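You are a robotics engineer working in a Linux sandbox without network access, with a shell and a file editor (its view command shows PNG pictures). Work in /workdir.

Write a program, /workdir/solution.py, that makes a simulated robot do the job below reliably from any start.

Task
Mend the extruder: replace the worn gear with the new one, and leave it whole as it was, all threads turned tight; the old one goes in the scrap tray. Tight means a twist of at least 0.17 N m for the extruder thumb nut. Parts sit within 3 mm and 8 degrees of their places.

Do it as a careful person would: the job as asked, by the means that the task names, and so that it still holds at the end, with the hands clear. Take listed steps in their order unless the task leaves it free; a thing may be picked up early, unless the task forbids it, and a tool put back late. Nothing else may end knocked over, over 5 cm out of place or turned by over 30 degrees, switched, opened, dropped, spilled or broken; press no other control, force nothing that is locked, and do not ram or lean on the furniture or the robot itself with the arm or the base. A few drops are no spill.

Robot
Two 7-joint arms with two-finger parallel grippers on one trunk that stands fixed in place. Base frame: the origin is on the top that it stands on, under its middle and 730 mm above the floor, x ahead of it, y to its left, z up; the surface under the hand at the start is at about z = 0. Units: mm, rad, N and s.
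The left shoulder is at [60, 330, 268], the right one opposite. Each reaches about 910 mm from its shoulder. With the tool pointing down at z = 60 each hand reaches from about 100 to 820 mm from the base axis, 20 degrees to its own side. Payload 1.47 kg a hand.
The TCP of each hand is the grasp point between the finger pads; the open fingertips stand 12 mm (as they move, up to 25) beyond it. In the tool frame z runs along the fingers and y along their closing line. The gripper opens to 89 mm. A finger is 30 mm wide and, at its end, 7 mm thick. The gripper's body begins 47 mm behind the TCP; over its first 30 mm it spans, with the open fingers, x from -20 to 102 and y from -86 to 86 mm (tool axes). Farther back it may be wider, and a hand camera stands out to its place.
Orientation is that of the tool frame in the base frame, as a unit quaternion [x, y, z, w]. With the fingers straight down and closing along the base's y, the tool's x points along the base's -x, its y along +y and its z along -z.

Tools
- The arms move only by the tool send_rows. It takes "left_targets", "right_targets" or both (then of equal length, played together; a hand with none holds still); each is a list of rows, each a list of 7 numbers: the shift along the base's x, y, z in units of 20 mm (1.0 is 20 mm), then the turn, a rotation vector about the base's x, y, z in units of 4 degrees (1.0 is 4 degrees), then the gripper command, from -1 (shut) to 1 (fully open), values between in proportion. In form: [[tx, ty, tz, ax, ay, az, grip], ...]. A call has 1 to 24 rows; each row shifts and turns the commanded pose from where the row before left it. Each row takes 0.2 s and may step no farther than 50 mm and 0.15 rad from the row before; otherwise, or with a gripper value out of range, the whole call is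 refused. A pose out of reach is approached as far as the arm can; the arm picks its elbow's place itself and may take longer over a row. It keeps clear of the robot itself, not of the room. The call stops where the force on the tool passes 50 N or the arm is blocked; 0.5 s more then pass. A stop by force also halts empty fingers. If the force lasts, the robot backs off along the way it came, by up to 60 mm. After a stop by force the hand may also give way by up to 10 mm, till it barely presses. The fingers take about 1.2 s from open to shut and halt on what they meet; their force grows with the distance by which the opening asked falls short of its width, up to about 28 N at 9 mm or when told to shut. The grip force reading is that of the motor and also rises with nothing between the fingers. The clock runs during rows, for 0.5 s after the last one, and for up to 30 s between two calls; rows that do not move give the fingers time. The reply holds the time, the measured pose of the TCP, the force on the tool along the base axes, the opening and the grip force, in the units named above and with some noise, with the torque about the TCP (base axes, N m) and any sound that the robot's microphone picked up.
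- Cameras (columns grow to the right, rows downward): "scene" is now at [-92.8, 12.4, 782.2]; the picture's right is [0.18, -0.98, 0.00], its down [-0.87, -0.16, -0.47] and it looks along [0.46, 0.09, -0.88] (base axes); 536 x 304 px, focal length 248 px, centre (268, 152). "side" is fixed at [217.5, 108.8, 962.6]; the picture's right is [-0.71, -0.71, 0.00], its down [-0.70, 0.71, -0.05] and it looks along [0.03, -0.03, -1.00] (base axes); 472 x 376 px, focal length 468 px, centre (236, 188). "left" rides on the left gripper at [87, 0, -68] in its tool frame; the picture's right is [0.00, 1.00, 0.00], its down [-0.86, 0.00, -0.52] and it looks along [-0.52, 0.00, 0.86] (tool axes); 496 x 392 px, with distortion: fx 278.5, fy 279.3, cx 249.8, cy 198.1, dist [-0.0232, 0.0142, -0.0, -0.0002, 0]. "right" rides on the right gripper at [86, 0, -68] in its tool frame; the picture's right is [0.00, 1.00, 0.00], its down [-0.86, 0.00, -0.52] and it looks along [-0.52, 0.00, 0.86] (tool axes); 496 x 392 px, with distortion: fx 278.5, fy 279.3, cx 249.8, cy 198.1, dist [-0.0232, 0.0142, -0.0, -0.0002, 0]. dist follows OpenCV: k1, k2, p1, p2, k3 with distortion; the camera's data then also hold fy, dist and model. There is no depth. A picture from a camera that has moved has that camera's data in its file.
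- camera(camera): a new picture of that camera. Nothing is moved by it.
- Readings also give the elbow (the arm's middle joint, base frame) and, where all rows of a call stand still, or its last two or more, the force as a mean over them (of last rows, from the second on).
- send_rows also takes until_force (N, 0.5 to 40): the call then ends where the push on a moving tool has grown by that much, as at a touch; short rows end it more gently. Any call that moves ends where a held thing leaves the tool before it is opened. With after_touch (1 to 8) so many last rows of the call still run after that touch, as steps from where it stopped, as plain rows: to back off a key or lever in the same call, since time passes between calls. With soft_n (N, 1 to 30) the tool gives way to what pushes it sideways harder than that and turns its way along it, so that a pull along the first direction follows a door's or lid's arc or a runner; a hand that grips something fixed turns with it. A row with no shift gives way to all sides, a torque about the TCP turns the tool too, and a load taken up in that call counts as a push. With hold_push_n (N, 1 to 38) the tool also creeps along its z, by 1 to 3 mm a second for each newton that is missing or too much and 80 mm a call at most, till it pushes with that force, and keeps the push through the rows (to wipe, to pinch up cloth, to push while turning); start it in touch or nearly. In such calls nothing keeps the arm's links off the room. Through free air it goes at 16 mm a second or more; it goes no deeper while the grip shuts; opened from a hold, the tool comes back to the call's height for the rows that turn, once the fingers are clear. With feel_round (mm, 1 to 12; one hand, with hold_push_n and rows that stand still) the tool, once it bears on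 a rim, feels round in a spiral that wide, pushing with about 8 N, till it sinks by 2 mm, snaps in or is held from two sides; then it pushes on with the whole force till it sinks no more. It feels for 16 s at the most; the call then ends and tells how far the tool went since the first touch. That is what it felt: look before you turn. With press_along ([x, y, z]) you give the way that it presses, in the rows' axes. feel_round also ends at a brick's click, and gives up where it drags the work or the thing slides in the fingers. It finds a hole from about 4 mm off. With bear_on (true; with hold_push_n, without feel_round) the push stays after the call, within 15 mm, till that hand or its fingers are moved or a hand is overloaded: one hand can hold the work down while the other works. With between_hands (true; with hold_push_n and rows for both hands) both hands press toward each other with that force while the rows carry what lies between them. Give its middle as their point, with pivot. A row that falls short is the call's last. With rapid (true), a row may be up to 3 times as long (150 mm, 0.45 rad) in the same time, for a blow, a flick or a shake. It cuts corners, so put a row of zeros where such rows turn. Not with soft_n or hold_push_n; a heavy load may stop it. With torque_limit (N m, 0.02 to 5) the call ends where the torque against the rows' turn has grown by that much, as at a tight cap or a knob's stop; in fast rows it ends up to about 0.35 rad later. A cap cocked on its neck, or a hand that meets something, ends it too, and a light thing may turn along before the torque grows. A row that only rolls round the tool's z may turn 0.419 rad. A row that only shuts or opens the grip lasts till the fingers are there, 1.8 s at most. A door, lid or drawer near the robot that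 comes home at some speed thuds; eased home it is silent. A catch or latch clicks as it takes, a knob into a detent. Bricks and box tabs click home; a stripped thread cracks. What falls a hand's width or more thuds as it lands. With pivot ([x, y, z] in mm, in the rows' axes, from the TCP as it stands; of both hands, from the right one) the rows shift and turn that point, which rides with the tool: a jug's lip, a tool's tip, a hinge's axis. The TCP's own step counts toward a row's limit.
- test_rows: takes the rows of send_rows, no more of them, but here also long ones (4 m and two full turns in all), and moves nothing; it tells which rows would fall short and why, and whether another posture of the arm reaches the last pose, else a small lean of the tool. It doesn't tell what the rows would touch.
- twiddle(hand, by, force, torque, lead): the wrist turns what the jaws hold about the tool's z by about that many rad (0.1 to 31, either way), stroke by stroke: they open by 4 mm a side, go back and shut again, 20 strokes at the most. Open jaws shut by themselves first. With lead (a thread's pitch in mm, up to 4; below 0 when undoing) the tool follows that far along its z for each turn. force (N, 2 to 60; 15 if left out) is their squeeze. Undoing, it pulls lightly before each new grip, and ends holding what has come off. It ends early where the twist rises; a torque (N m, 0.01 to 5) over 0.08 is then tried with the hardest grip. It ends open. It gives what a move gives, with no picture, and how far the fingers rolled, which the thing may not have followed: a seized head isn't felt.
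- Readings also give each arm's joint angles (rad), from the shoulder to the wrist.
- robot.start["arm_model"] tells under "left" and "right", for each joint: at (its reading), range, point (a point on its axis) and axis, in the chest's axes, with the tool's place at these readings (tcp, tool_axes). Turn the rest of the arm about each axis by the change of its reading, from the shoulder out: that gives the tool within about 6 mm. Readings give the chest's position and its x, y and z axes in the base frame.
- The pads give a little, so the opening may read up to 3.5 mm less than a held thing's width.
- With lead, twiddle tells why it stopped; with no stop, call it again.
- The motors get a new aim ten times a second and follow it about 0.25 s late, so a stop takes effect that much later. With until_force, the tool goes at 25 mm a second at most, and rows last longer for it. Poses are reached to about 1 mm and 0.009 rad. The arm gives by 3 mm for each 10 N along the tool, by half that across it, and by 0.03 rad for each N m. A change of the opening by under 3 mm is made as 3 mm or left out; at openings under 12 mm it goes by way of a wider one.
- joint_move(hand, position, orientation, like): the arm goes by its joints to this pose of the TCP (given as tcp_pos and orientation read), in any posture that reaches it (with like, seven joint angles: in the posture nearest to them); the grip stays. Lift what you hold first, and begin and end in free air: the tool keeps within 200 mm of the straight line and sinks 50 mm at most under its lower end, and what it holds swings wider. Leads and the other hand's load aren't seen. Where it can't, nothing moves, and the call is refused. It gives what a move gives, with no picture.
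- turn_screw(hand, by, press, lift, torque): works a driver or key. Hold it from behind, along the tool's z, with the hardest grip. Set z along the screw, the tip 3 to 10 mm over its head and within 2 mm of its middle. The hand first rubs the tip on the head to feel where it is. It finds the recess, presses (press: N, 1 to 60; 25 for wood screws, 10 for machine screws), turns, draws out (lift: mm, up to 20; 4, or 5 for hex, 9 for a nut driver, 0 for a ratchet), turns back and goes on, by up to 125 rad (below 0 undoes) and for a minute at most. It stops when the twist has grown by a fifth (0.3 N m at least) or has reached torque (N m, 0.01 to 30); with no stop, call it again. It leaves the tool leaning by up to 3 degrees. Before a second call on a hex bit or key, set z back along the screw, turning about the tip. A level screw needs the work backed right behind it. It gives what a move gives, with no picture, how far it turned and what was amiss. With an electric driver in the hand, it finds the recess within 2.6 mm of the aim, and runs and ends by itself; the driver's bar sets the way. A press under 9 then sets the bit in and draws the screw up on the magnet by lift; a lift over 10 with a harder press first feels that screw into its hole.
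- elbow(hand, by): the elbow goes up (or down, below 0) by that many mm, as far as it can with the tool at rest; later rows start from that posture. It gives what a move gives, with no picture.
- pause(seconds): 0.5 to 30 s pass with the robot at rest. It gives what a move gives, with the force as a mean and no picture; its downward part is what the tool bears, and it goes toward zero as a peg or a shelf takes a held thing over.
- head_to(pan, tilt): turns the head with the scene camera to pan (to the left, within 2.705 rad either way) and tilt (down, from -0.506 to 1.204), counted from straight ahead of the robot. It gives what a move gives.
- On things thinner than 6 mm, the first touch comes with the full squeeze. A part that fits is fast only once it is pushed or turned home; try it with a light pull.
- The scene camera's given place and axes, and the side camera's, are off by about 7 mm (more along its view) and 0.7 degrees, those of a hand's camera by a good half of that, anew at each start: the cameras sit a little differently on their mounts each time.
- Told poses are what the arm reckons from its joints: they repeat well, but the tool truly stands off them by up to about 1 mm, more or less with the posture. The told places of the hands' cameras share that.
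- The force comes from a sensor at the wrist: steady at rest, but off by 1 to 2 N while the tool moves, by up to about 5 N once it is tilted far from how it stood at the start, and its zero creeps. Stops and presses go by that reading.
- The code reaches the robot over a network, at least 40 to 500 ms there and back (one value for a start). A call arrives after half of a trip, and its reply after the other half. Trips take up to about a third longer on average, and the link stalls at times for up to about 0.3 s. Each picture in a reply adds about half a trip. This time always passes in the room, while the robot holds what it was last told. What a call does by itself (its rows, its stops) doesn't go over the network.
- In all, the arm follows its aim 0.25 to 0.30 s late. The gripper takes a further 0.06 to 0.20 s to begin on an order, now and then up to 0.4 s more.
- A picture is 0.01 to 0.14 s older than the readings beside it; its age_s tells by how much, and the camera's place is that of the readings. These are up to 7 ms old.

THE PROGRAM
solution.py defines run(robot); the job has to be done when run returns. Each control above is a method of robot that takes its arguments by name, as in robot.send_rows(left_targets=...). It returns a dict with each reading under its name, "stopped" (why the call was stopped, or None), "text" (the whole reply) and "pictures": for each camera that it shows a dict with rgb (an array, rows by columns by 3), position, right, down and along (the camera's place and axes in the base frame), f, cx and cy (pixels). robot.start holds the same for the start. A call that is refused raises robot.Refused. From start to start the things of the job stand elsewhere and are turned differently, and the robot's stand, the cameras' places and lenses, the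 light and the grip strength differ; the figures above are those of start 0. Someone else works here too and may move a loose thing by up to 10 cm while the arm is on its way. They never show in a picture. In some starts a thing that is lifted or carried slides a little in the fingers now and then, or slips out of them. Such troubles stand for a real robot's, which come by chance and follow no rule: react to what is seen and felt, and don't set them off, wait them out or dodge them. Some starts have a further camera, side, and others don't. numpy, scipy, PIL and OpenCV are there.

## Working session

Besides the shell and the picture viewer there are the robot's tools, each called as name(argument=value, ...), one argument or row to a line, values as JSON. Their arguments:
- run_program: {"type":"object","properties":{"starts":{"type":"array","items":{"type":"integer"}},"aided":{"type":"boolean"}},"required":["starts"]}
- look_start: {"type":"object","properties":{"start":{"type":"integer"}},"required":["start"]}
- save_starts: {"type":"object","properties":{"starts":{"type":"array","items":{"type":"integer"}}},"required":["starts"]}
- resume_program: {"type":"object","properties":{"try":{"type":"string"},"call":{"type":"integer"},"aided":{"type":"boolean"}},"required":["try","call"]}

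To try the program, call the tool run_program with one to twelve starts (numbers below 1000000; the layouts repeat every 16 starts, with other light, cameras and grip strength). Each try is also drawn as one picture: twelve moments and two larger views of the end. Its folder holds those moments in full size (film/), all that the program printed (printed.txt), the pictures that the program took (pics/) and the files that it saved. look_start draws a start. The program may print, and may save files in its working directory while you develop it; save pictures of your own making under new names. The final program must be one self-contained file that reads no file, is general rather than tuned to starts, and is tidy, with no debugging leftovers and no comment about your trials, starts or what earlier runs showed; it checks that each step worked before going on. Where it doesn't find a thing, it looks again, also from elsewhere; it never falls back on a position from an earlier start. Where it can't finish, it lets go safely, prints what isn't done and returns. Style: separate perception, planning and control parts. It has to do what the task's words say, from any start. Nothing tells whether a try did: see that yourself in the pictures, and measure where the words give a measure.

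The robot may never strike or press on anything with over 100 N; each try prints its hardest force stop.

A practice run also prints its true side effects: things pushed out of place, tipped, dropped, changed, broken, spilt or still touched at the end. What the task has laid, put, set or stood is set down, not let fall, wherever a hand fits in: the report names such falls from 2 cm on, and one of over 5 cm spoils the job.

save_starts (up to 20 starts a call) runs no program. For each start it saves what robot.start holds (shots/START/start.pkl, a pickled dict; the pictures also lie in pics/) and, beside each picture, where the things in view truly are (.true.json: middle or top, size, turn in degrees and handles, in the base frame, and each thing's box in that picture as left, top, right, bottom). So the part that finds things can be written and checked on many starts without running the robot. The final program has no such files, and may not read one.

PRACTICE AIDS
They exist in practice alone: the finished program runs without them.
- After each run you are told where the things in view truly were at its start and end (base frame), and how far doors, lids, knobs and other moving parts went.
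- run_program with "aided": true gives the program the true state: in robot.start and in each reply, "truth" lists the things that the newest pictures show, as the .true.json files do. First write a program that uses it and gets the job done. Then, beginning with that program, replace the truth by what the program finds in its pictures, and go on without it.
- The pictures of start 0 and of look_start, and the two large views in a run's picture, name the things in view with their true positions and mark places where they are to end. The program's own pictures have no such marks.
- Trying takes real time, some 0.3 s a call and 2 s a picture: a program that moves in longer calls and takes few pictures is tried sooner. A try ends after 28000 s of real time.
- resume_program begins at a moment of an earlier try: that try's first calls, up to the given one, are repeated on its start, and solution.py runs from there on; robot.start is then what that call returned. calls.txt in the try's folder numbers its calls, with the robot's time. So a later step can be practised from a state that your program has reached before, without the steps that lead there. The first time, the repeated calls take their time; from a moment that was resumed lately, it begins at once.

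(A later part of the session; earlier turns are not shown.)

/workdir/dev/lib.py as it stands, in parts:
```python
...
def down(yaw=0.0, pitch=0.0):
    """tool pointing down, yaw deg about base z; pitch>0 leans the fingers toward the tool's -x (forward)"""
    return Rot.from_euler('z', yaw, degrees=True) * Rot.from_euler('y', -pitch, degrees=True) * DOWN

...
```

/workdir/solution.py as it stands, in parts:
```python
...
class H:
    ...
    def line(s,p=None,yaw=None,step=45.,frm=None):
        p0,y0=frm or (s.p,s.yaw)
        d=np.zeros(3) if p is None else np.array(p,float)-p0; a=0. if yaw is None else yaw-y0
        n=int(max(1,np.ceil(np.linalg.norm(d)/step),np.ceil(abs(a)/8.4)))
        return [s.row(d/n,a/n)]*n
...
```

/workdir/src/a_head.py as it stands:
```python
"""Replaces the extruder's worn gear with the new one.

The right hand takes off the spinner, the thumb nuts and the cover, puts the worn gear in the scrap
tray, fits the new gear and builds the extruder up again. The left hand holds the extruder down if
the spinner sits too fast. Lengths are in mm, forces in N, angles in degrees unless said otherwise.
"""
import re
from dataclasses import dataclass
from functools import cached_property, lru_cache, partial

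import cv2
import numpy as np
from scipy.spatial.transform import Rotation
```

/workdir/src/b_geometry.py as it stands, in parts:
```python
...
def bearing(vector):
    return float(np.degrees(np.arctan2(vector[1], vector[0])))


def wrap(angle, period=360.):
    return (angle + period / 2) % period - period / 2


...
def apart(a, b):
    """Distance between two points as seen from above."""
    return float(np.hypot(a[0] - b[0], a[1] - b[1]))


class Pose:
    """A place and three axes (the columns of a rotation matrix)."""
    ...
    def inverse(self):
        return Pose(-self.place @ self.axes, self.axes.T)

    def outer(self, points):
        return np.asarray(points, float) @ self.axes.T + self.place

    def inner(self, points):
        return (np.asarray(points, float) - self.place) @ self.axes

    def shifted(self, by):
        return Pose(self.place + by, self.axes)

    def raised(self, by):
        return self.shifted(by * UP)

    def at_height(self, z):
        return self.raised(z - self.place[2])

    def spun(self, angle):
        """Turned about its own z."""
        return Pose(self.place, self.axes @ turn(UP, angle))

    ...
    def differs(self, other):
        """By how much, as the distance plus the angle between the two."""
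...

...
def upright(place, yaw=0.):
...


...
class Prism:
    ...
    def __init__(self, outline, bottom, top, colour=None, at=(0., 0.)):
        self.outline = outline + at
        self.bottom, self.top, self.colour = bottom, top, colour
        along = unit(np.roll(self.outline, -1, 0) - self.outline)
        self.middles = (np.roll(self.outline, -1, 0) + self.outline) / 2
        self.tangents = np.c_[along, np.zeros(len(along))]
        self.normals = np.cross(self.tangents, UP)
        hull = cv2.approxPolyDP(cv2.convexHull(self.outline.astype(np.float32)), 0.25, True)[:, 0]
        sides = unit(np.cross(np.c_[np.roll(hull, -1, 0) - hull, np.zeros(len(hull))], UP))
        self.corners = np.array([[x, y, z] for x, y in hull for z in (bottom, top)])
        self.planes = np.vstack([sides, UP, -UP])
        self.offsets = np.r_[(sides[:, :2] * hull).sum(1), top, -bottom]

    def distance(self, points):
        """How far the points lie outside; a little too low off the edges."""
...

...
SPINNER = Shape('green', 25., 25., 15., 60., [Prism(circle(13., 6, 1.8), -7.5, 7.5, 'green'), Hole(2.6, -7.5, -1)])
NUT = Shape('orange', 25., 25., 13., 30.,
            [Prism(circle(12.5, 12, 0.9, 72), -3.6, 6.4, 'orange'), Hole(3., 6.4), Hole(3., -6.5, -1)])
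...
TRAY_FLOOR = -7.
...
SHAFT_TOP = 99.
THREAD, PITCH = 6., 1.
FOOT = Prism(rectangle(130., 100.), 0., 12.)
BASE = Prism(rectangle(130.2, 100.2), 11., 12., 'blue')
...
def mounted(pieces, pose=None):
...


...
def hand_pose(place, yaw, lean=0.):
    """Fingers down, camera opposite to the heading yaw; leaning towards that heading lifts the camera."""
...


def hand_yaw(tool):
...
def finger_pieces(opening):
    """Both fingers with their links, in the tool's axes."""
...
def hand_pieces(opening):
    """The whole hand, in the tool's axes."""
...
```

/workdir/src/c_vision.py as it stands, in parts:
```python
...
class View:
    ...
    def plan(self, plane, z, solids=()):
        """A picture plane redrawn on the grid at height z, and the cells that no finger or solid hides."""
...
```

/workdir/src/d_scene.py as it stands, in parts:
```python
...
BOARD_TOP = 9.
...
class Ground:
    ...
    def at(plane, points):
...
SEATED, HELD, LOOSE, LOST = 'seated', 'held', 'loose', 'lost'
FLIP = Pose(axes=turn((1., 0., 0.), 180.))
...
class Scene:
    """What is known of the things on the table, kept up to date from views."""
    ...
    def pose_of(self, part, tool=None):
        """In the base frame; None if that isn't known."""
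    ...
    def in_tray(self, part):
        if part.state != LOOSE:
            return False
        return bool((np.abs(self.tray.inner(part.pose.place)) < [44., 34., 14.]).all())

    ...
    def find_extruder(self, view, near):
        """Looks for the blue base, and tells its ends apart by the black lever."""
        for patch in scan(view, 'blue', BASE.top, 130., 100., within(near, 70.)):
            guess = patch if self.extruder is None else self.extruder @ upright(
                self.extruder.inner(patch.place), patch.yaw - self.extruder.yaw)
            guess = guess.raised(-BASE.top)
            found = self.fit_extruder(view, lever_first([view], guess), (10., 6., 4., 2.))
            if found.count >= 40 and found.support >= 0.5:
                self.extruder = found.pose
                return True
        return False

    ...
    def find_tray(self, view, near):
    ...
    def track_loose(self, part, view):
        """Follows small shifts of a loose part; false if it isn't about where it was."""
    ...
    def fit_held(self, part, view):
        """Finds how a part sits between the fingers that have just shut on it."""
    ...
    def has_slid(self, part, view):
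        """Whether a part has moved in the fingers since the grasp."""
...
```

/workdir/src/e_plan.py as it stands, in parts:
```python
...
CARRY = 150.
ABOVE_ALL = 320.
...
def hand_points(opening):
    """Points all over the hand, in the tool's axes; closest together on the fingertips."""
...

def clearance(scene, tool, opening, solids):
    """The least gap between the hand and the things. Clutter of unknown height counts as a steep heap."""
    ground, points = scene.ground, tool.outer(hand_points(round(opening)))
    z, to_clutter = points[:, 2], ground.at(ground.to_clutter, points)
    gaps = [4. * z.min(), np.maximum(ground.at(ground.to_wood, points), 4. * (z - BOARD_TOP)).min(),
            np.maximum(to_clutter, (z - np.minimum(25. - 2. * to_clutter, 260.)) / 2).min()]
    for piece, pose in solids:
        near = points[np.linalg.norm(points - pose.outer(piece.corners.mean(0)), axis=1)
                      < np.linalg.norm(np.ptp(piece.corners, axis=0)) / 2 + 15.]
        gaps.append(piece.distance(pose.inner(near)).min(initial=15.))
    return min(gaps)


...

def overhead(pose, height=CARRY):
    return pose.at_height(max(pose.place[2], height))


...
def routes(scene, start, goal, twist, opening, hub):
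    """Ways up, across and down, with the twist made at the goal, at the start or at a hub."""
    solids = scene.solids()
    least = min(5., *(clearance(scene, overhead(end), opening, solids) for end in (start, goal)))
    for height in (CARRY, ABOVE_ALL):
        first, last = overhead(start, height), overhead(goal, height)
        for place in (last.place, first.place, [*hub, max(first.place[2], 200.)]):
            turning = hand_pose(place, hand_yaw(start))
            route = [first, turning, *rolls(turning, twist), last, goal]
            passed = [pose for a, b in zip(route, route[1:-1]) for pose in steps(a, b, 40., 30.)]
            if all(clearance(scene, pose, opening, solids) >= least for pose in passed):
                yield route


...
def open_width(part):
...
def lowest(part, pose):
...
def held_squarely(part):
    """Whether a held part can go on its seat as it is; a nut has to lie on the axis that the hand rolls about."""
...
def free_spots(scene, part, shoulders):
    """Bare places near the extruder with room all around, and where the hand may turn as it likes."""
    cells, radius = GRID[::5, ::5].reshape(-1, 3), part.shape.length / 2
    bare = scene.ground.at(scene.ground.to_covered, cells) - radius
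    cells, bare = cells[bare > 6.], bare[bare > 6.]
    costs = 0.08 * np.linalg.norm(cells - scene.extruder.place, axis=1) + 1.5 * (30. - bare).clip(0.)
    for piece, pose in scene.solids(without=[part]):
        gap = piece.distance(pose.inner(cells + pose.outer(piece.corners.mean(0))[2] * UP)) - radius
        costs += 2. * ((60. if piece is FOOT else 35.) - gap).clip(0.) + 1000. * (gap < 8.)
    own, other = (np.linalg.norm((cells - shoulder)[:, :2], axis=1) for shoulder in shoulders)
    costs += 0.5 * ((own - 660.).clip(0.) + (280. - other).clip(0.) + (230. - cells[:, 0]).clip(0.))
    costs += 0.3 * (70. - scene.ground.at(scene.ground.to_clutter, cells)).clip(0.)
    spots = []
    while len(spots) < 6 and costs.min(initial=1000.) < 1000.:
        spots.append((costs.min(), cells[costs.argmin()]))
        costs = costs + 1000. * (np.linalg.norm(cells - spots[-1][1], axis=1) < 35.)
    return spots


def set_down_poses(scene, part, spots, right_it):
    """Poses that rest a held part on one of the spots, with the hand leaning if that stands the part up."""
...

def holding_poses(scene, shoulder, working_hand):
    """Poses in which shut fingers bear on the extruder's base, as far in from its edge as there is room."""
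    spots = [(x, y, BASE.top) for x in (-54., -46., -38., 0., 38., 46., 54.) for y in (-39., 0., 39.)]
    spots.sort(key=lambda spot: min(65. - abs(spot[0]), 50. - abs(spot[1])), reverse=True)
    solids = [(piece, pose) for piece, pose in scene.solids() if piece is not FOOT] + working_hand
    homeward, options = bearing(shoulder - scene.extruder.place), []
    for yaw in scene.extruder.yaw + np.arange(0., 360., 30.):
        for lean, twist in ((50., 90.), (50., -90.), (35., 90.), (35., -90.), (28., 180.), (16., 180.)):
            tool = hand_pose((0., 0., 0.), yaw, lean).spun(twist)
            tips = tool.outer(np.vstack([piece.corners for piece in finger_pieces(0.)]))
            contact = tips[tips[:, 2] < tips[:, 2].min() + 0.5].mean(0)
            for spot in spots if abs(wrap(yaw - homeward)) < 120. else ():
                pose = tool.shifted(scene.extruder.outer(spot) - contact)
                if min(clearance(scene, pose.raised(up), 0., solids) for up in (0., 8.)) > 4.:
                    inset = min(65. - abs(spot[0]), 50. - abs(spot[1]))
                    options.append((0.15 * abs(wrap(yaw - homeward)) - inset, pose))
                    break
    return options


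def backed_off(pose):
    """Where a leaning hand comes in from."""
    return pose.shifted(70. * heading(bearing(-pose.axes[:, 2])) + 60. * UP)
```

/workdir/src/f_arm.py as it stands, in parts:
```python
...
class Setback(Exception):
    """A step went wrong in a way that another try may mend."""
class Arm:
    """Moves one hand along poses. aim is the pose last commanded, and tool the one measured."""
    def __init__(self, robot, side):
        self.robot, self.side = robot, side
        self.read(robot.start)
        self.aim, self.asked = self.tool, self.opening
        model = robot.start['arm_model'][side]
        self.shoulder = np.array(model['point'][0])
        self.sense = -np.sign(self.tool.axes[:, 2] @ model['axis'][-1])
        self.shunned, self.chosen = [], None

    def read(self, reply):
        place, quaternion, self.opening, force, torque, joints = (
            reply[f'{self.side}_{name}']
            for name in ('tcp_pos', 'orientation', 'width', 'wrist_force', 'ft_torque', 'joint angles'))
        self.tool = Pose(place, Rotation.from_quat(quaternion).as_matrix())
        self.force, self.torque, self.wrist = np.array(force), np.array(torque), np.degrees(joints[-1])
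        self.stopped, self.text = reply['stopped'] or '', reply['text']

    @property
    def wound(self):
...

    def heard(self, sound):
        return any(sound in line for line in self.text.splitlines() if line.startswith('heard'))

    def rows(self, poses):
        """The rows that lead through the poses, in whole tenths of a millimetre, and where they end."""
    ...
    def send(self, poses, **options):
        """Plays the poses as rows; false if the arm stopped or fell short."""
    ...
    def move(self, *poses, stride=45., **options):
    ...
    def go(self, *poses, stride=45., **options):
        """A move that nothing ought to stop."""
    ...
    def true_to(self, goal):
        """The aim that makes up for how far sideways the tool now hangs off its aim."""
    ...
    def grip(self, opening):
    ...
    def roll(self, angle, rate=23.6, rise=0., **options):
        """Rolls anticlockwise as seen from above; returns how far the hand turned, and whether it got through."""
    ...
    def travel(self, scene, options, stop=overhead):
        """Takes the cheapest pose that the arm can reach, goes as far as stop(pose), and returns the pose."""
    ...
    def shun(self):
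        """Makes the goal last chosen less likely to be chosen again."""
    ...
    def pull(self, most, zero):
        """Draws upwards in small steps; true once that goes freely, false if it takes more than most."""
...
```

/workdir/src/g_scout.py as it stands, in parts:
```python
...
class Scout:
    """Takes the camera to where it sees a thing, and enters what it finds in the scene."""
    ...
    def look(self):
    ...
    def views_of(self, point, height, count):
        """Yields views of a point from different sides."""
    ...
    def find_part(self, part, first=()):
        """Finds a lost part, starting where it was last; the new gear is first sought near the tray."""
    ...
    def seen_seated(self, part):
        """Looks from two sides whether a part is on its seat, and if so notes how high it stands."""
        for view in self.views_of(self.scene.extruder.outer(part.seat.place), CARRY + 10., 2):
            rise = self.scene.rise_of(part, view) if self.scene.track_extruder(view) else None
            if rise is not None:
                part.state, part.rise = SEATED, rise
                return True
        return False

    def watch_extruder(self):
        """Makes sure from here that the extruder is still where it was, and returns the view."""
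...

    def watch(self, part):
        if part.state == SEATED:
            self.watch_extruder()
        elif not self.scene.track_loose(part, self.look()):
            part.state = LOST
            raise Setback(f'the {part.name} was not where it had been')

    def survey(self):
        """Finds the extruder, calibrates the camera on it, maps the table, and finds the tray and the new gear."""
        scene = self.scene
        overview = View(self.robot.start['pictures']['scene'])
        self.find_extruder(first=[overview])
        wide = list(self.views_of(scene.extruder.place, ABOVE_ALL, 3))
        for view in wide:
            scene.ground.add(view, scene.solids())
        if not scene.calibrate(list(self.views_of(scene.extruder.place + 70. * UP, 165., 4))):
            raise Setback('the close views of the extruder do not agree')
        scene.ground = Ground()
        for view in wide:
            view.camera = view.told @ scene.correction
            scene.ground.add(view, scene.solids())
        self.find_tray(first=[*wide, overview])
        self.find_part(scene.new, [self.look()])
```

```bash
# ======================================================================================
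# Control: handling the parts
# ======================================================================================

TOUCH = 4.
LONE_PULL = 12.
TIGHT = 0.24


class Fitter:
    """The right hand handles the parts; the left one waits aside, or holds the extruder down."""

    def __init__(self, robot):
        self.scene = Scene()
        self.hand, self.helper = Arm(robot, 'right'), Arm(robot, 'left')
        self.scout = Scout(robot, self.scene, self.hand)
        self.unloaded = 0.

    def rest_helper(self):
        rest = hand_pose(self.helper.shoulder + [240., 270., ABOVE_ALL + 10.], -90.)
        self.helper.travel(self.scene, [(0., rest), (10., rest.spun(-45.))])

    def prepare(self):
        for arm in (self.helper, self.hand):
            arm.go(overhead(arm.aim, ABOVE_ALL))
        self.rest_helper()
        self.scout.survey()

    def approach(self, plan, watch, hover, opening, part):
        """Comes down to hover over the best pose of a plan, planning afresh after each look; returns that pose."""
        hand, scene = self.hand, self.scene
        solids = [solid for solid in scene.solids(without=[part]) if part.state == LOOSE or solid[0].top > 70.]
        goal = hand.travel(scene, with_risk(scene, plan(), opening, solids, 12. if part.state == LOOSE else 4.))
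        for height in (hover + 5., hover):
            watch()
            planned, goal = goal, min((pose for _, pose in plan()), key=goal.differs)
            if goal.differs(planned) > 20.:
                raise Setback(f'the {part.name} needs another grasp than was planned')
            hand.go(hand.true_to(goal.raised(height)), stride=20. if height > hover else 2.5)
        return goal

    def lower(self, goal, beyond=0., force=TOUCH):
        """Lowers the hand until it touches or is beyond the goal; returns how far over the goal it ends."""
        self.hand.move(self.hand.true_to(goal.raised(-beyond)), stride=2.5, until_force=force)
        return self.hand.tool.place[2] - goal.place[2]

    def check_grip(self, part):
        if self.hand.opening < part.shape.width - 5. or 'left the tool' in self.hand.stopped:
            if part.state == HELD:
                part.state, part.pose = LOST, self.hand.tool @ part.pose
            raise Setback(f'the {part.name} is not between the fingers')

    def shut_on(self, part):
        self.unloaded = self.hand.force[2]
        self.hand.grip(0.)
        self.check_grip(part)
        if self.hand.opening > part.shape.width + 5.:
            raise Setback(f'the fingers met something wider than the {part.name}')

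    def grasp(self, part):
        """Shuts the fingers on a part where it sits or lies."""
        hand, scene = self.hand, self.scene
        hand.grip(open_width(part))
        hover = part.shape.height / 2 - part.tips + (18. if part.state == LOOSE else 8.)
        goal = self.approach(partial(grasp_poses, scene, part), partial(self.scout.watch, part),
                             hover, open_width(part), part)
        self.lower(goal.raised(4.))
        if self.lower(goal) > 3.:
            raise Setback(f'the fingers met something beside the {part.name}')
        self.shut_on(part)

    def lift(self, part, pose):
        """Lifts the part, which was at that pose, and finds how it sits in the fingers."""
        hand = self.hand
        part.state, part.pose, part.outline = HELD, hand.tool.inverse() @ pose, None
        part.pose.place[1] = 0.
        self.scene.fit_held(part, self.scout.look())
        hand.go(overhead(hand.aim), stride=12.)
        self.check_grip(part)

    def set_down(self, part, spots, right_it=True):
        """Rests the held part on one of the spots, lets go, and looks how it lies."""
        hand, scene = self.hand, self.scene
        goal = hand.travel(scene, set_down_poses(scene, part, spots, right_it))
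        hand.go(goal.raised(20.), stride=30.)
        self.check_grip(part)
        height = self.lower(goal, 12., 3.)
        self.check_grip(part)
        if not -11. < height < 14.:
            raise Setback(f'the {part.name} did not come to rest where it should')
        pose = hand.tool @ part.pose
        hand.grip(open_width(part))
        if pose.tilt < 35.:
            pose = upright(pose.place, pose.yaw).at_height(lowest(part, pose) + part.shape.height / 2)
        part.state, part.pose = LOOSE, pose
        hand.go(hand.aim.raised(35.), stride=10.)
        if not scene.track_loose(part, self.scout.look()):
            part.state = LOST
            self.scout.find_part(part)

    def park(self, part):
        self.set_down(part, free_spots(self.scene, part, (self.hand.shoulder, self.helper.shoulder)))

    def pick_up(self, part):
        self.grasp(part)
        self.lift(part, part.pose)

    def hold_down(self):
        """The left hand comes in from the side and bears on the extruder's base."""
        helper, scene = self.helper, self.scene
        helper.grip(0.)
        working_hand = mounted(hand_pieces(round(self.hand.opening)), self.hand.tool)
        goal = helper.travel(scene, holding_poses(scene, helper.shoulder, working_hand), backed_off)
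        helper.go(goal.raised(8.), stride=5., until_force=8.)
        helper.move(helper.true_to(goal.raised(-8.)), stride=2., until_force=TOUCH)
        if abs(helper.tool.place[2] - goal.place[2]) > 5.:
            raise Setback("the left hand did not meet the extruder's base")
        helper.send([helper.aim] * 10, hold_push_n=22., press_along=[0., 0., -1.], bear_on=True)

    def let_up(self):
        helper = self.helper
        if helper.tool.place[2] < CARRY:
            helper.move(helper.aim.raised(8.), backed_off(helper.aim), stride=10.)
        self.rest_helper()

    def turn_nut(self, nut, angle, limits, rate=23.6, **guard):
        """Turns the nut along its thread, gripping it anew at the wrist's limit; false if the guard stops it."""
        hand, way = self.hand, np.sign(angle)
        end, fresh = limits[::-1] if way > 0 else limits
        while way * angle > 1.:
            if way * (end - hand.wound) < min(way * angle, 15.):
                hand.grip(nut.shape.width + 9.)
                hand.roll(fresh - hand.wound)
                self.shut_on(nut)
            stroke = way * min(way * angle, way * (end - hand.wound), 22. * rate)
            turned, through = hand.roll(stroke, rate, stroke / 360. * PITCH, **guard)
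            self.check_grip(nut)
            if not through and 'torque' not in hand.stopped:
                raise Setback(f'the hand could not turn the {nut.name}')
            angle -= stroke
            nut.rise += turned / 360. * PITCH
            if not through:
                return False
        return True

    def nut_limits(self):
        limits = self.hand.roll_limits()
        if limits[1] - limits[0] < 60.:
            raise Setback('the hand has no room to turn the nut')
        return limits

    def unscrew(self, nut):
        limits = self.nut_limits()
        self.turn_nut(nut, 30., limits, rate=5.)
        self.turn_nut(nut, max(THREAD - nut.rise, 0.) / PITCH * 360. + 120., limits)
        for _ in range(6):
            nut.rise = THREAD
            if self.hand.pull(5., self.unloaded):
                return
            self.turn_nut(nut, 300., limits)
        raise Setback(f'the {nut.name} does not come off its stud')

    def take_off(self, part):
        """Takes a part off its seat."""
        hand = self.hand
        self.grasp(part)
        if part.shape is NUT:
            self.unscrew(part)
        pose = hand.tool.inverse() @ self.scene.pose_of(part) if part.shape is not NUT else None
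        if part.shape is not NUT and not hand.pull(LONE_PULL, self.unloaded):
            try:
                self.hold_down()
                if not hand.pull(40., self.unloaded):
                    raise Setback(f'the {part.name} does not come off')
            finally:
                self.let_up()
        self.check_grip(part)
        self.lift(part, hand.tool @ pose)
E
```

```text
(no output)
```

```bash
cd /workdir; df -h . | tail -1; ls runs/008_start0/pics | head -6; ls runs/008_start0/pics | wc -l; head -12 runs/008_start0/calls.txt | cut -c1-160; cat runs/008_start0/printed.txt | cut -c1-300 | head -30; du -sh runs
```

```text
/dev/vda        252G  1.9G   80G   3% /
000_left.json
000_left.png
000_right.json
000_right.png
000_scene.json
000_scene.png
82
1 2.8 s send_rows
2 5.0 s send_rows
3 5.0 s camera
4 6.0 s send_rows
5 6.1 s camera
6 6.9 s send_rows
7 8.3 s send_rows
8 9.1 s send_rows
9 9.9 s send_rows
10 10.7 s send_rows
11 11.4 s send_rows
12 12.2 s send_rows
497M	runs
```

```bash
cd /workdir; python3 - <<'E'
def sub(path,old,new):
    s=open(path).read(); assert s.count(old)==1,(path,old,s.count(old)); open(path,'w').write(s.replace(old,new))
d='src/d_scene.py'
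sub(d,'''            guess = patch if self.extruder is None else self.extruder @ upright(
                self.extruder.inner(patch.place), patch.yaw - self.extruder.yaw)
            guess = guess.raised(-BASE.top)
''','''            guess = patch.at_height(0. if self.extruder is None else self.extruder.place[2])
''')
sub(d,'''        if part.state != LOOSE:
            return False
        return bool((np.abs(self.tray.inner(part.pose.place)) < [44., 34., 14.]).all())''',
'''        return part.state == LOOSE and (np.abs(self.tray.inner(part.pose.place)) < [44., 34., 14.]).all()''')
p='src/e_plan.py'
s=open(p).read()
a=s.index('def clearance('); b=s.index('def overhead(')
s=s[:a]+'''def gaps(scene, tool, opening, solids):
    """How far the hand stays from the table and the solids, and how far also from what is only mapped.

    Heights are known best and count fourfold. Clutter, whose height is unknown, counts as a steep heap.
    """
    ground, points = scene.ground, tool.outer(hand_points(round(opening)))
    z, to_clutter = points[:, 2], ground.at(ground.to_clutter, points)
    sure = 4. * z.min()
    for piece, pose in solids:
        near = points[np.linalg.norm(points - pose.outer(piece.middle), axis=1) < piece.radius + 15.]
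        sure = piece.distance(pose.inner(near)).min(initial=sure)
    boards = np.maximum(ground.at(ground.to_wood, points), 4. * (z - BOARD_TOP))
    heaps = np.maximum(to_clutter, (z - np.minimum(25. - 2. * to_clutter, 260.)) / 2)
    return sure, min(sure, boards.min(), heaps.min())


def with_risk(scene, options, opening, solids, wanted=12., least=-2.):
    """Adds to each cost what the lack of room costs, and leaves out the poses that would hit a solid."""
    rooms = [gaps(scene, pose, opening, solids) for _, pose in options]
    return [(cost + (12. * max(1. - likely / wanted, 0.)) ** 2, pose)
            for (cost, pose), (sure, likely) in zip(options, rooms) if sure > least]


'''+s[b:]
s=s.replace("*(clearance(scene, overhead(end), opening, solids) for end","*(gaps(scene, overhead(end), opening, solids)[1] for end")
s=s.replace("all(clearance(scene, pose, opening, solids) >= least","all(gaps(scene, pose, opening, solids)[1] >= least")
s=s.replace("pose.outer(piece.corners.mean(0))[2]","pose.outer(piece.middle)[2]")
a=s.index('def holding_poses('); b=s.index('def backed_off(')
s=s[:a]+'''def holding_poses(scene, shoulder, working_hand):
    """Poses in which shut fingers bear on the extruder's base, as far in from its edge as there is room."""
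    spots = [(-min(65. - abs(x), 50. - abs(y)), scene.extruder.outer((x, y, BASE.top)))
             for x in (-54., -46., -38., 0., 38., 46., 54.) for y in (-39., 0., 39.) if abs(x) + abs(y) > 0.]
    solids = [(piece, pose) for piece, pose in scene.solids() if piece is not FOOT] + working_hand
    homeward, options = bearing(shoulder - scene.extruder.place), []
    for yaw in [yaw for yaw in scene.extruder.yaw + np.arange(0., 360., 30.) if abs(wrap(yaw - homeward)) < 120.]:
        for lean, twist in ((50., 90.), (50., -90.), (35., 90.), (35., -90.), (28., 180.), (16., 180.)):
            tool = hand_pose((0., 0., 0.), yaw, lean).spun(twist)
            tips = tool.outer(np.vstack([piece.corners for piece in finger_pieces(0.)]))
            contact = tips[tips[:, 2] < tips[:, 2].min() + 0.5].mean(0)
            poses = [(cost + 0.15 * abs(wrap(yaw - homeward)), tool.shifted(spot - contact)) for cost, spot in spots]
            roomy = [option for option in with_risk(scene, poses, 0., solids, 6., 4.)
                     if gaps(scene, option[1].raised(8.), 0., solids)[0] > 3.]
            options += sorted(roomy, key=lambda option: option[0])[:1]
    return options


'''+s[b:]
open(p,'w').write(s)
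sub('src/b_geometry.py','''        self.planes = np.vstack''','''        self.middle = (self.corners.min(0) + self.corners.max(0)) / 2
        self.radius = np.linalg.norm(self.corners - self.middle, axis=1).max()
        self.planes = np.vstack''')
f='src/f_arm.py'
sub(f,"r'fall short: row (\\d+)'","r'fall short: rows? (\\d+)'")
sub(f,'''        self.robot, self.side = robot, side
        self.read''','''        self.robot, self.side, self.sounds = robot, side, ''
        self.read''')
sub(f,'''reply['stopped'] or '', reply['text']
''','''reply['stopped'] or '', reply['text']
        self.sounds += ' '.join(re.findall(r'heard: .*', self.text))
''')
sub(f,'''    def heard(self, sound):
        return any(sound in line for line in self.text.splitlines() if line.startswith('heard'))

''','')
g='src/g_scout.py'
sub(g,'''        """Looks from two sides whether a part is on its seat, and if so notes how high it stands."""
        for view in self.views_of(self.scene.extruder.outer(part.seat.place), CARRY + 10., 2):''',
'''        """Looks from here and from two sides whether a part is on its seat, and notes how high it stands."""
        for view in chain([self.look()], self.views_of(self.scene.extruder.outer(part.seat.place), CARRY, 2)):''')
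sub(g,'''    def watch(self, part):''','''    def watch_tray(self):
        """Finds the tray anew from above it, and returns the view."""
        near = self.scene.tray.place
        for view in self.views_of(near, 170., 2):
            if self.scene.find_tray(view, near):
                return view
        self.find_tray(near)
        return self.look()

    def watch(self, part):''')
sub(g,"self.find_part(scene.new, [self.look()])","self.find_part(scene.new, [self.look(), *wide, overview])")
sub('src/a_head.py','import cached_property, lru_cache, partial\n','import cached_property, lru_cache, partial\nfrom itertools import chain\n')
E
cat > src/h_fitter.py <<'E'
# ======================================================================================
# Control: handling the parts
# ======================================================================================

TOUCH = 4.
LONE_PULL = 12.
TIGHT, TIGHT_ENOUGH = 0.24, 0.2


class Fitter:
    """The right hand handles the parts; the left one waits aside, or holds the extruder down."""

    def __init__(self, robot):
        self.scene = Scene()
        self.hand, self.helper = Arm(robot, 'right'), Arm(robot, 'left')
        self.scout = Scout(robot, self.scene, self.hand)
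        self.unloaded = 0.

    # ---- taking and leaving

    def approach(self, part, plan, watch, hover):
        """Comes to hover over the best pose of a plan, planning afresh after each look; returns that pose."""
        hand, scene = self.hand, self.scene
        room = 12. if part.state == LOOSE else 4.
        goal = hand.travel(scene, with_risk(scene, plan(scene, part), hand.opening, scene.solids(without=[part]), room))
        for height, stride in ((hover + 5., 20.), (hover, 2.5)):
            watch(part)
            planned, goal = goal, min((pose for _, pose in plan(scene, part)), key=goal.differs)
            if goal.differs(planned) > 20.:
                raise Setback(f'the {part.name} needs another grasp than was planned')
            hand.go(hand.true_to(goal.raised(height)), stride=stride)
        return goal

    def lower(self, goal, beyond=0., force=TOUCH, stride=2.5):
        """Lowers the hand until it touches or is that far beyond the goal; returns how far over the goal it is."""
        self.hand.move(self.hand.true_to(goal.raised(-beyond)), stride=stride, until_force=force)
        return self.hand.tool.place[2] - goal.place[2]

    def grips(self, part):
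        """Whether the part is still between the fingers; a held part that isn't is lost from then on."""
        there = self.hand.opening > part.shape.width - 5. and 'left the tool' not in self.hand.stopped
        if part.state == HELD and not there:
            part.state, part.pose = LOST, self.hand.tool @ part.pose
        return there

    def check_grip(self, part):
        if not self.grips(part):
            raise Setback(f'the {part.name} is not between the fingers')

    def shut_on(self, part):
        self.unloaded = self.hand.force[2]
        self.hand.grip(0.)
        self.check_grip(part)
        if self.hand.opening > part.shape.width + 5.:
            raise Setback(f'the fingers met something wider than the {part.name}')

    def grasp(self, part):
        """Shuts the fingers on a part where it sits or lies, and returns its pose in the tool's frame."""
        self.hand.grip(open_width(part))
        hover = part.shape.height / 2 - part.tips + (14. if part.state == LOOSE else 8.)
        goal = self.approach(part, grasp_poses, self.scout.watch, hover)
        self.lower(goal.raised(4.))
        if self.lower(goal) > 3.:
            raise Setback(f'the fingers met something beside the {part.name}')
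        self.shut_on(part)
        in_hand = self.hand.tool.inverse() @ self.scene.pose_of(part)
        return Pose(in_hand.place * [1., 0., 1.], in_hand.axes)

    def lift(self, part, in_hand):
        part.state, part.pose, part.outline = HELD, in_hand, None
        self.scene.fit_held(part, self.scout.look())
        self.hand.go(overhead(self.hand.aim), stride=12.)
        self.check_grip(part)

    def take(self, part):
        """Gets a part into the hand, from wherever it is."""
        if part.state == LOST:
            self.scout.find_part(part)
        if part.state != HELD:
            in_hand = self.grasp(part)
            if part.state == SEATED:
                (self.unscrew if part.shape is NUT else self.draw_off)(part)
            self.lift(part, in_hand)

    def set_down(self, part, spots, right_it):
        """Rests the held part on one of the spots, lets go, and looks how it lies."""
        hand, scene = self.hand, self.scene
        goal = hand.travel(scene, set_down_poses(scene, part, spots, right_it))
        hand.go(goal.raised(22.), stride=30.)
        height = self.lower(goal, 12., 3.)
        self.check_grip(part)
        if not -11. < height < 14.:
            raise Setback(f'the {part.name} did not come to rest where it should')
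        pose = hand.tool @ part.pose
        if pose.tilt < 35.:
            pose = upright(pose.place, pose.yaw).at_height(lowest(part, goal @ part.pose) + part.shape.height / 2)
        hand.grip(open_width(part))
        part.state, part.pose = LOOSE, pose
        hand.go(hand.aim.raised(35.), stride=10.)
        if not scene.track_loose(part, self.scout.look()):
            part.state = LOST
            self.scout.find_part(part)

    def park(self, part):
        self.set_down(part, free_spots(self.scene, part, (self.hand.shoulder, self.helper.shoulder)), True)

    def withdraw(self):
        """Raises the hand, having let go of anything but a part that it is known to carry."""
        hand = self.hand
        if not any(part.state == HELD and self.grips(part) for part in self.scene.parts) and hand.asked == 0.:
            hand.grip(hand.opening + 12.)
        hand.move(overhead(hand.aim), stride=12.)

    # ---- the left hand

    def rest_helper(self):
        helper = self.helper
        if helper.tool.place[2] < CARRY:
            helper.move(helper.aim.raised(8.), backed_off(helper.aim), stride=10.)
        rest = hand_pose(helper.shoulder + [240., 270., ABOVE_ALL + 10.], -90.)
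        helper.travel(self.scene, [(0., rest), (10., rest.spun(-45.))])

    def hold_down(self):
        """The left hand comes in from the side and bears on the extruder's base."""
        helper, scene = self.helper, self.scene
        helper.grip(0.)
        working_hand = mounted(hand_pieces(round(self.hand.opening)), self.hand.tool)
        goal = helper.travel(scene, holding_poses(scene, helper.shoulder, working_hand), backed_off)
        helper.go(goal.raised(8.), stride=5., until_force=8.)
        helper.move(helper.true_to(goal.raised(-8.)), stride=2., until_force=TOUCH)
        if abs(helper.tool.place[2] - goal.place[2]) > 5.:
            raise Setback("the left hand did not meet the extruder's base")
        helper.send([helper.aim] * 10, hold_push_n=22., press_along=[0., 0., -1.], bear_on=True)

    # ---- undoing and fastening

    def draw_off(self, part):
        """Pulls a part loose; if that takes nearly the extruder's weight, the left hand holds it down."""
        if not self.hand.pull(LONE_PULL, self.unloaded):
            try:
                self.hold_down()
                if not self.hand.pull(40., self.unloaded):
                    raise Setback(f'the {part.name} does not come off')
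            finally:
                self.rest_helper()
        self.check_grip(part)

    def roll_limits(self):
        limits = self.hand.roll_limits()
        if limits[1] - limits[0] < 60.:
            raise Setback('the hand has no room to turn the nut')
        return limits

    def turn_nut(self, nut, angle, limits, rate=23.6, **guard):
        """Turns a nut along its thread, gripping it anew at the wrist's limit; false if the guard stops it."""
        hand, way = self.hand, np.sign(angle)
        fresh, end = limits if way > 0 else limits[::-1]
        while way * angle > 0.1:
            if way * (end - hand.wound) < min(way * angle, 15.):
                hand.grip(nut.shape.width + 9.)
                hand.roll(fresh - hand.wound)
                self.shut_on(nut)
            stroke = way * min(way * angle, way * (end - hand.wound))
            climb = np.diff(np.clip([nut.rise, nut.rise + stroke / 360. * PITCH], 0., THREAD))[0]
            turned, through = hand.roll(stroke, rate, climb, **guard)
            self.check_grip(nut)
            angle, nut.rise = angle - stroke, nut.rise + turned / 360. * PITCH
            if not through and 'torque' not in hand.stopped:
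                raise Setback(f'the hand could not turn the {nut.name}')
            if not through:
                return False
        return True

    def unscrew(self, nut):
        limits = self.roll_limits()
        self.turn_nut(nut, 30., limits, rate=5.)
        self.turn_nut(nut, max(THREAD - nut.rise, 0.) / PITCH * 360. + 120., limits)
        for _ in range(8):
            nut.rise = THREAD
            if self.hand.pull(5., self.unloaded):
                return
            self.turn_nut(nut, 240., limits)
        raise Setback(f'the {nut.name} does not come off its stud')

    def tighten(self, nut, limits):
        """Turns on degree by degree; true if the twist shows that the nut is tight."""
        most = 0.
        for count in range(25):
            self.turn_nut(nut, -1., limits)
            most = max(most, self.hand.torque[2])
            if most >= TIGHT or (count >= 7 and most < 0.07):
                break
        return most >= TIGHT_ENOUGH

    def screw_on(self, nut):
        """Runs the nut down its thread, slowly where it is due to seat, and tightens it."""
        limits = self.roll_limits()
        self.hand.go(self.hand.aim.raised(-1.2))
        for _ in range(10):
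            left = nut.rise / PITCH * 360.
            angle, rate = (left - 50., 23.6) if left > 80. else (120., 3.) if left > -40. else (240., 8.)
            if not self.turn_nut(nut, -angle, limits, rate, torque_limit=0.12) and self.tighten(nut, limits):
                return
        raise Setback(f'the {nut.name} does not get tight')

    def snapped(self):
        return 'snap' in self.hand.sounds or not self.hand.pull(3.5, self.unloaded)

    def snap_on(self, spinner):
        """Pushes the spinner home in the grip, or else harder with the fingertips on top of it."""
        hand, resting = self.hand, self.hand.aim
        self.lower(resting, 14., 28., 1.5)
        if self.snapped():
            return
        self.lower(resting, 3.)
        self.withdraw()
        hand.grip(0.)
        top = resting.raised(spinner.shape.height / 2 - spinner.tips)
        hand.go(top.raised(6.), stride=12.)
        self.lower(top, 22., 40., 1.2)
        self.withdraw()
        self.grasp(spinner)
        if not self.snapped():
            self.lower(hand.aim, 8.)
            raise Setback('the spinner does not snap on')

    # ---- fitting

    def watch_hold(self, part):
        """Looks at the extruder and at the part in the hand, which is taken anew if it has slid."""
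        view = self.scout.watch_extruder()
        self.check_grip(part)
        if self.scene.has_slid(part, view):
            self.park(part)
            raise Setback(f'the {part.name} slid in the fingers')

    def offer(self, part):
        """Brings the held part down over its shaft or stud until it rests, feeling for the bore if it catches."""
        hand = self.hand
        entry = SHAFT_TOP + part.shape.height / 2 - part.seat.place[2]
        goal = self.approach(part, seating_poses, self.watch_hold, entry + 4.).raised(part.rest)
        height = self.lower(goal, 3.5)
        self.check_grip(part)
        if height > 2.5:
            hand.send([hand.aim] * 3, hold_push_n=8., feel_round=4.)
            height = self.lower(hand.aim.at_height(goal.place[2]), 3.5)
            self.check_grip(part)
        if abs(height) > 2.5:
            raise Setback(f'the {part.name} does not go down on its seat')
        part.state, part.rise = SEATED, part.rest

    def take_squarely(self, part):
        """Takes a loose part, setting it down and taking it anew until it sits right in the fingers."""
        for _ in range(5):
            self.take(part)
            if part.outline is not None and held_squarely(part):
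                return
            self.park(part)
        raise Setback(f'the {part.name} cannot be got upright into the hand')

    # ---- the steps of the job; each goes on from wherever an earlier try of it has left things

    def prepare(self):
        for arm in (self.helper, self.hand):
            arm.go(overhead(arm.aim, ABOVE_ALL))
        self.rest_helper()
        self.scout.survey()

    def remove(self, part):
        self.take(part)
        self.park(part)

    def scrapped(self, part):
        if part.state == LOOSE and not self.scene.track_loose(part, self.scout.watch_tray()):
            part.state = LOST
        if part.state == LOST:
            self.scout.find_part(part)
        return self.scene.in_tray(part)

    def scrap(self, part):
        if self.scrapped(part):
            return
        self.take(part)
        self.scout.watch_tray()
        floor = [(0.3 * abs(x), self.scene.tray.outer((x, 0., TRAY_FLOOR))) for x in (0., -15., 15.)]
        self.set_down(part, floor, False)
        if not self.scrapped(part):
            raise Setback(f'the {part.name} is not in the tray')

    def install(self, part):
        self.hand.sounds = ''
        if part.state == LOST:
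            self.scout.find_part(part)
        if part.state == SEATED:
            self.grasp(part)
        else:
            self.take_squarely(part)
            self.offer(part)
        if part.shape is NUT:
            self.screw_on(part)
        elif part.shape is SPINNER:
            self.snap_on(part)
        else:
            self.lower(self.hand.aim, 5., 6., 1.5)
        part.rise = 0.
        self.withdraw()
        if not self.scout.seen_seated(part):
            part.state, part.pose = LOST, self.scene.pose_of(part)
            raise Setback(f'the {part.name} is not to be seen on its seat')
        if part.rise > 2.:
            self.take(part)
            raise Setback(f'the {part.name} stood too high')
        part.rise = 0.

    def stand_clear(self):
        """Sets down what the hand still holds, and raises the hand."""
        self.withdraw()
        for part in self.scene.parts:
            if part.state == HELD:
                self.park(part)
        self.hand.go(overhead(self.hand.aim, 260.))
E
cat > src/i_job.py <<'E'
# ======================================================================================
# The job
# ======================================================================================

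TRIES = 7


def persist(fitter, step):
    """Tries a step until it works, choosing differently after each setback; false if it never does."""
    for arm in (fitter.hand, fitter.helper):
        arm.shunned, arm.chosen = [], None
    for _ in range(TRIES):
        try:
            step()
            return True
        except (Setback, fitter.hand.robot.Refused) as setback:
            print(f'Setback: {setback}.')
            fitter.hand.shun()
            fitter.helper.shun()
            fitter.withdraw()
    return False


def run(robot):
    fitter = Fitter(robot)
    scene = fitter.scene
    to_do = [('find the extruder, the tray and the new gear', fitter.prepare),
             *[(f'take off the {part.name}', partial(fitter.remove, part))
               for part in (scene.spinner, *scene.nuts, scene.cover)],
             ('put the worn gear in the scrap tray', partial(fitter.scrap, scene.worn)),
             *[(f'fit the {part.name}', partial(fitter.install, part))
               for part in (scene.new, scene.cover, *scene.nuts, scene.spinner)],
             ('see that the worn gear is still in the tray', partial(fitter.scrap, scene.worn))]
    while to_do and persist(fitter, to_do[0][1]):
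        print(f'Done: {to_do.pop(0)[0]}.')
    persist(fitter, fitter.stand_clear)
    print('Not done: ' + '; '.join(name for name, _ in to_do) + '.' if to_do else 'The extruder is mended.')
E
cat > dev/wrap.py <<'E'
# ---- dev only ----
import builtins as _b, pickle as _pk, traceback as _tb, time as _time
np.set_printoptions(suppress=True, precision=1, linewidth=220)
_f = open('log.txt', 'w'); _S = []; _G = dict(t=0., n=0, truth=None, depth=0, call=0)
def _log(*a):
    _b.print('%4d %6.1f' % (_G['call'], _G['t']), *[' '.join(str(x).split()) for x in a], file=_f); _f.flush()
def print(*a): _log('##', *a); _b.print('%.0f' % _G['t'], *a) if not str(a[0]).startswith('Done') else None
def _P(p): return 'None' if p is None else '%s y%.1f t%.1f' % (p.place, p.yaw, p.tilt)
def _true(name, near):
    name = name.replace(' 1', '').replace(' 2', '')
    T = [t for t in _G['truth'] or [] if name in t['name']]
    if not T: return ''
    t = min(T, key=lambda t: apart(t['centre'], near))
    return 'TRUE %s y%.0f t%s' % (np.array(t['centre']), t['yaw'], t['tilt'])
class _Robot:
    def __init__(s, r): s.r = r; s.start = r.start; s.Refused = r.Refused
    def __getattr__(s, name):
        def call(**kw):
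            _G['call'] += 1
            try: o = getattr(s.r, name)(**kw)
            except s.Refused as e: _log('REFUSED', name, e); raise
            _G['t'] = o.get('time', _G['t'])
            if o.get('truth') is not None: _G['truth'] = o['truth']
            skip = ('time', 'left_', 'right_', 'chest', 'head pan', 'left joints', 'right joints', 'truth')
            extra = ' | '.join(l for l in o['text'].split('\n') if not l.startswith(skip))
            extra = extra.replace("the commanded pose now lies on the row's line, as far along as the tool got", '').replace('the force on the tool changed by as much as was asked', 'touch').replace(' (right hand)', '')[:300]
            if name == 'send_rows':
                h = 'left' if 'left_targets' in kw else 'right'; R = np.array(kw[h + '_targets'])
                tool = Pose(o[h + '_tcp_pos'], Rotation.from_quat(o[h + '_orientation']).as_matrix())
                _log('  >', h[0], len(R), R[:, :3].sum(0) * 20, 'r%.0f' % (R[:, 5].sum() * 4), {k[:5]: v for k, v in kw.items() if 'targets' not in k} or '', '=', tool.place, 'y%.0f l%.1f' % (hand_yaw(tool), 180 - tool.tilt),
                     'q%.0f' % np.degrees(o[h + '_joint angles'][-1]), 'F', np.array(o[h + '_wrist_force']), 'T%.2f' % o[h + '_ft_torque'][2], 'w%.1f' % o[h + '_width'], extra)
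            elif name == 'test_rows':
                if 'short' in extra: _log('  ?', extra[:170])
            elif name == 'camera':
                pic = dict(o['pictures'][kw['camera']]); pic['rgb'] = cv2.imencode('.png', pic['rgb'])[1]
                _S.append(dict(call=_G['call'], pic=pic, truth=o.get('truth'), cam=kw['camera']))
            return o
        return call
def _hook(cls, name, after=None, before=None):
    old = getattr(cls, name)
    def new(self, *a, **k):
        if before: before(self, *a, **k)
        r = old(self, *a, **k)
        if after: after(self, r, *a, **k)
        return r
    setattr(cls, name, new)
def _state(sc):
    D = lambda p: None if p is None else (p.place, p.axes)
    return dict(extruder=D(sc.extruder), tray=D(sc.tray), correction=D(sc.correction), parts=[(p.state, p.rise, D(p.pose), D(p.outline)) for p in sc.parts])
def _looked(s, v):
    _S[-1].update(tool=(v.tool.place, v.tool.axes), width=s.hand.opening, state=_state(s.scene)); _log('  look', len(_S) - 1)
_hook(Scout, 'look', _looked)
_oldfit = fit
def fit(*a, **k):
    r = _oldfit(*a, **k); _G['fit'] = r; return r
_F = lambda r: '%.2f/%d' % (r.support, r.count)
def _ext(s, r, *a): _log('  ext', r, _F(_G['fit']) if 'fit' in _G else '', _P(s.extruder), _true('motor', (0, 0)))
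for _n in ('track_extruder', 'find_extruder'): _hook(Scene, _n, _ext)
_hook(Scene, 'calibrate', lambda s, r, *a: (_ext(s, r), _log('  CAL', s.correction.place, Rotation.from_matrix(s.correction.axes).as_rotvec(degrees=True))))
_hook(Scene, 'find_tray', lambda s, r, *a: _log('  tray', r, _F(_G['fit']), _P(s.tray), _true('scrap tray', (0, 0))))
_hook(Scene, 'fit_part', lambda s, r, *a, **k: _G.update(part=r))
_hook(Scene, 'track_loose', lambda s, r, p, v: _log('  loose', p.name, r, _F(_G['part']), _P(p.pose), _true(p.name, p.pose.place)))
_hook(Scene, 'identify', lambda s, r, p, v, near: _log('  identify', p.name, near, r, _P(p.pose), _true(p.name, near)))
_hook(Scene, 'fit_level', lambda s, r, p, v, g: p.state == HELD and _log('  level', p.name, _F(r), _P(FLIP @ v.tool.inverse() @ r.pose)))
_hook(Scene, 'held_outline', lambda s, r, p, v, g: _log('  outline', p.name, _F(_G['part']), _P(r and FLIP @ r), 'change', r and _P(g.inverse() @ r), _true(p.name, v.tool.place)))
_hook(Scene, 'rise_of', lambda s, r, p, v: _log('  rise', p.name, r and round(r, 1), _F(_G['part']), _true(p.name, s.extruder.outer(p.seat.place))))
_hook(Scene, 'sightings', lambda s, r, p, *a: _log('  sightings', p.name, [q.place[:2].astype(int).tolist() for q in r]))
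for _n in ('grasp', 'set_down', 'offer', 'unscrew', 'screw_on', 'snap_on', 'draw_off', 'tighten'):
    _hook(Fitter, _n, before=lambda s, p, *a, _n=_n: _log('*', _n, p.name, p.state, 'rise %.2f' % p.rise, _true(p.name, s.hand.tool.place)))
_hook(Fitter, 'hold_down', before=lambda s: _log('* hold_down'))
_hook(Fitter, 'lower', lambda s, r, *a: _log('  height %.1f' % r, 'off', (s.hand.tool.place - a[0].place)[:2]))
_hook(Arm, 'roll_limits', lambda s, r: _log('  limits', np.array(r)))
_hook(Arm, 'travel', lambda s, r, sc, opts, *a: _log('  travel', s.side[0], r.place, 'y%.0f l%.0f' % (hand_yaw(r), 180 - r.tilt), 'cost %.0f' % [c for c, p in opts if p is r][0], 'of', len(opts)))
_hook(Fitter, '__init__', lambda s, r, *a: _G.update(fitter=s))
_run = run
def run(robot):
    t0 = _time.process_time()
    try: _run(_Robot(robot))
    except BaseException: _log(_tb.format_exc()[-1500:]); _b.print(_tb.format_exc()[-900:])
    finally:
        g = _G['fitter'].scene.ground
        _pk.dump(dict(shots=_S, ground=[np.packbits(m) for m in (g.seen, g.bare, g.wood)]), open('views.pkl', 'wb'))
        _b.print('cpu %.0f calls %d pics %d' % (_time.process_time() - t0, _G['call'], len(_S)))
E
cat > build.sh <<'E'
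#!/bin/bash
# usage: build.sh [extra dev files]   (no args: clean program)
cd /workdir
python3 - "$@" <<'P'
import glob,sys
parts=[open(f).read().rstrip('\n') for f in sorted(glob.glob('src/[a-z]_*.py'))+sys.argv[1:]]
s='\n\n\n'.join(parts)+'\n'
compile(s,'solution.py','exec'); open('solution.py','w').write(s); print(s.count('\n'),'lines')
P
E
chmod +x build.sh; ./build.sh dev/wrap.py; python3 -m pyflakes solution.py 2>&1 | head; awk 'length>120' solution.py | head -5 | cut -c1-80
```

```text
1726 lines
python3.13: No module named pyflakes
            extra = extra.replace("the commanded pose now lies on the row's line
                _log('  >', h[0], len(R), R[:, :3].sum(0) * 20, 'r%.0f' % (R[:, 
                     'q%.0f' % np.degrees(o[h + '_joint angles'][-1]), 'F', np.a
    return dict(extruder=D(sc.extruder), tray=D(sc.tray), correction=D(sc.correc
    _S[-1].update(tool=(v.tool.place, v.tool.axes), width=s.hand.opening, state=
```

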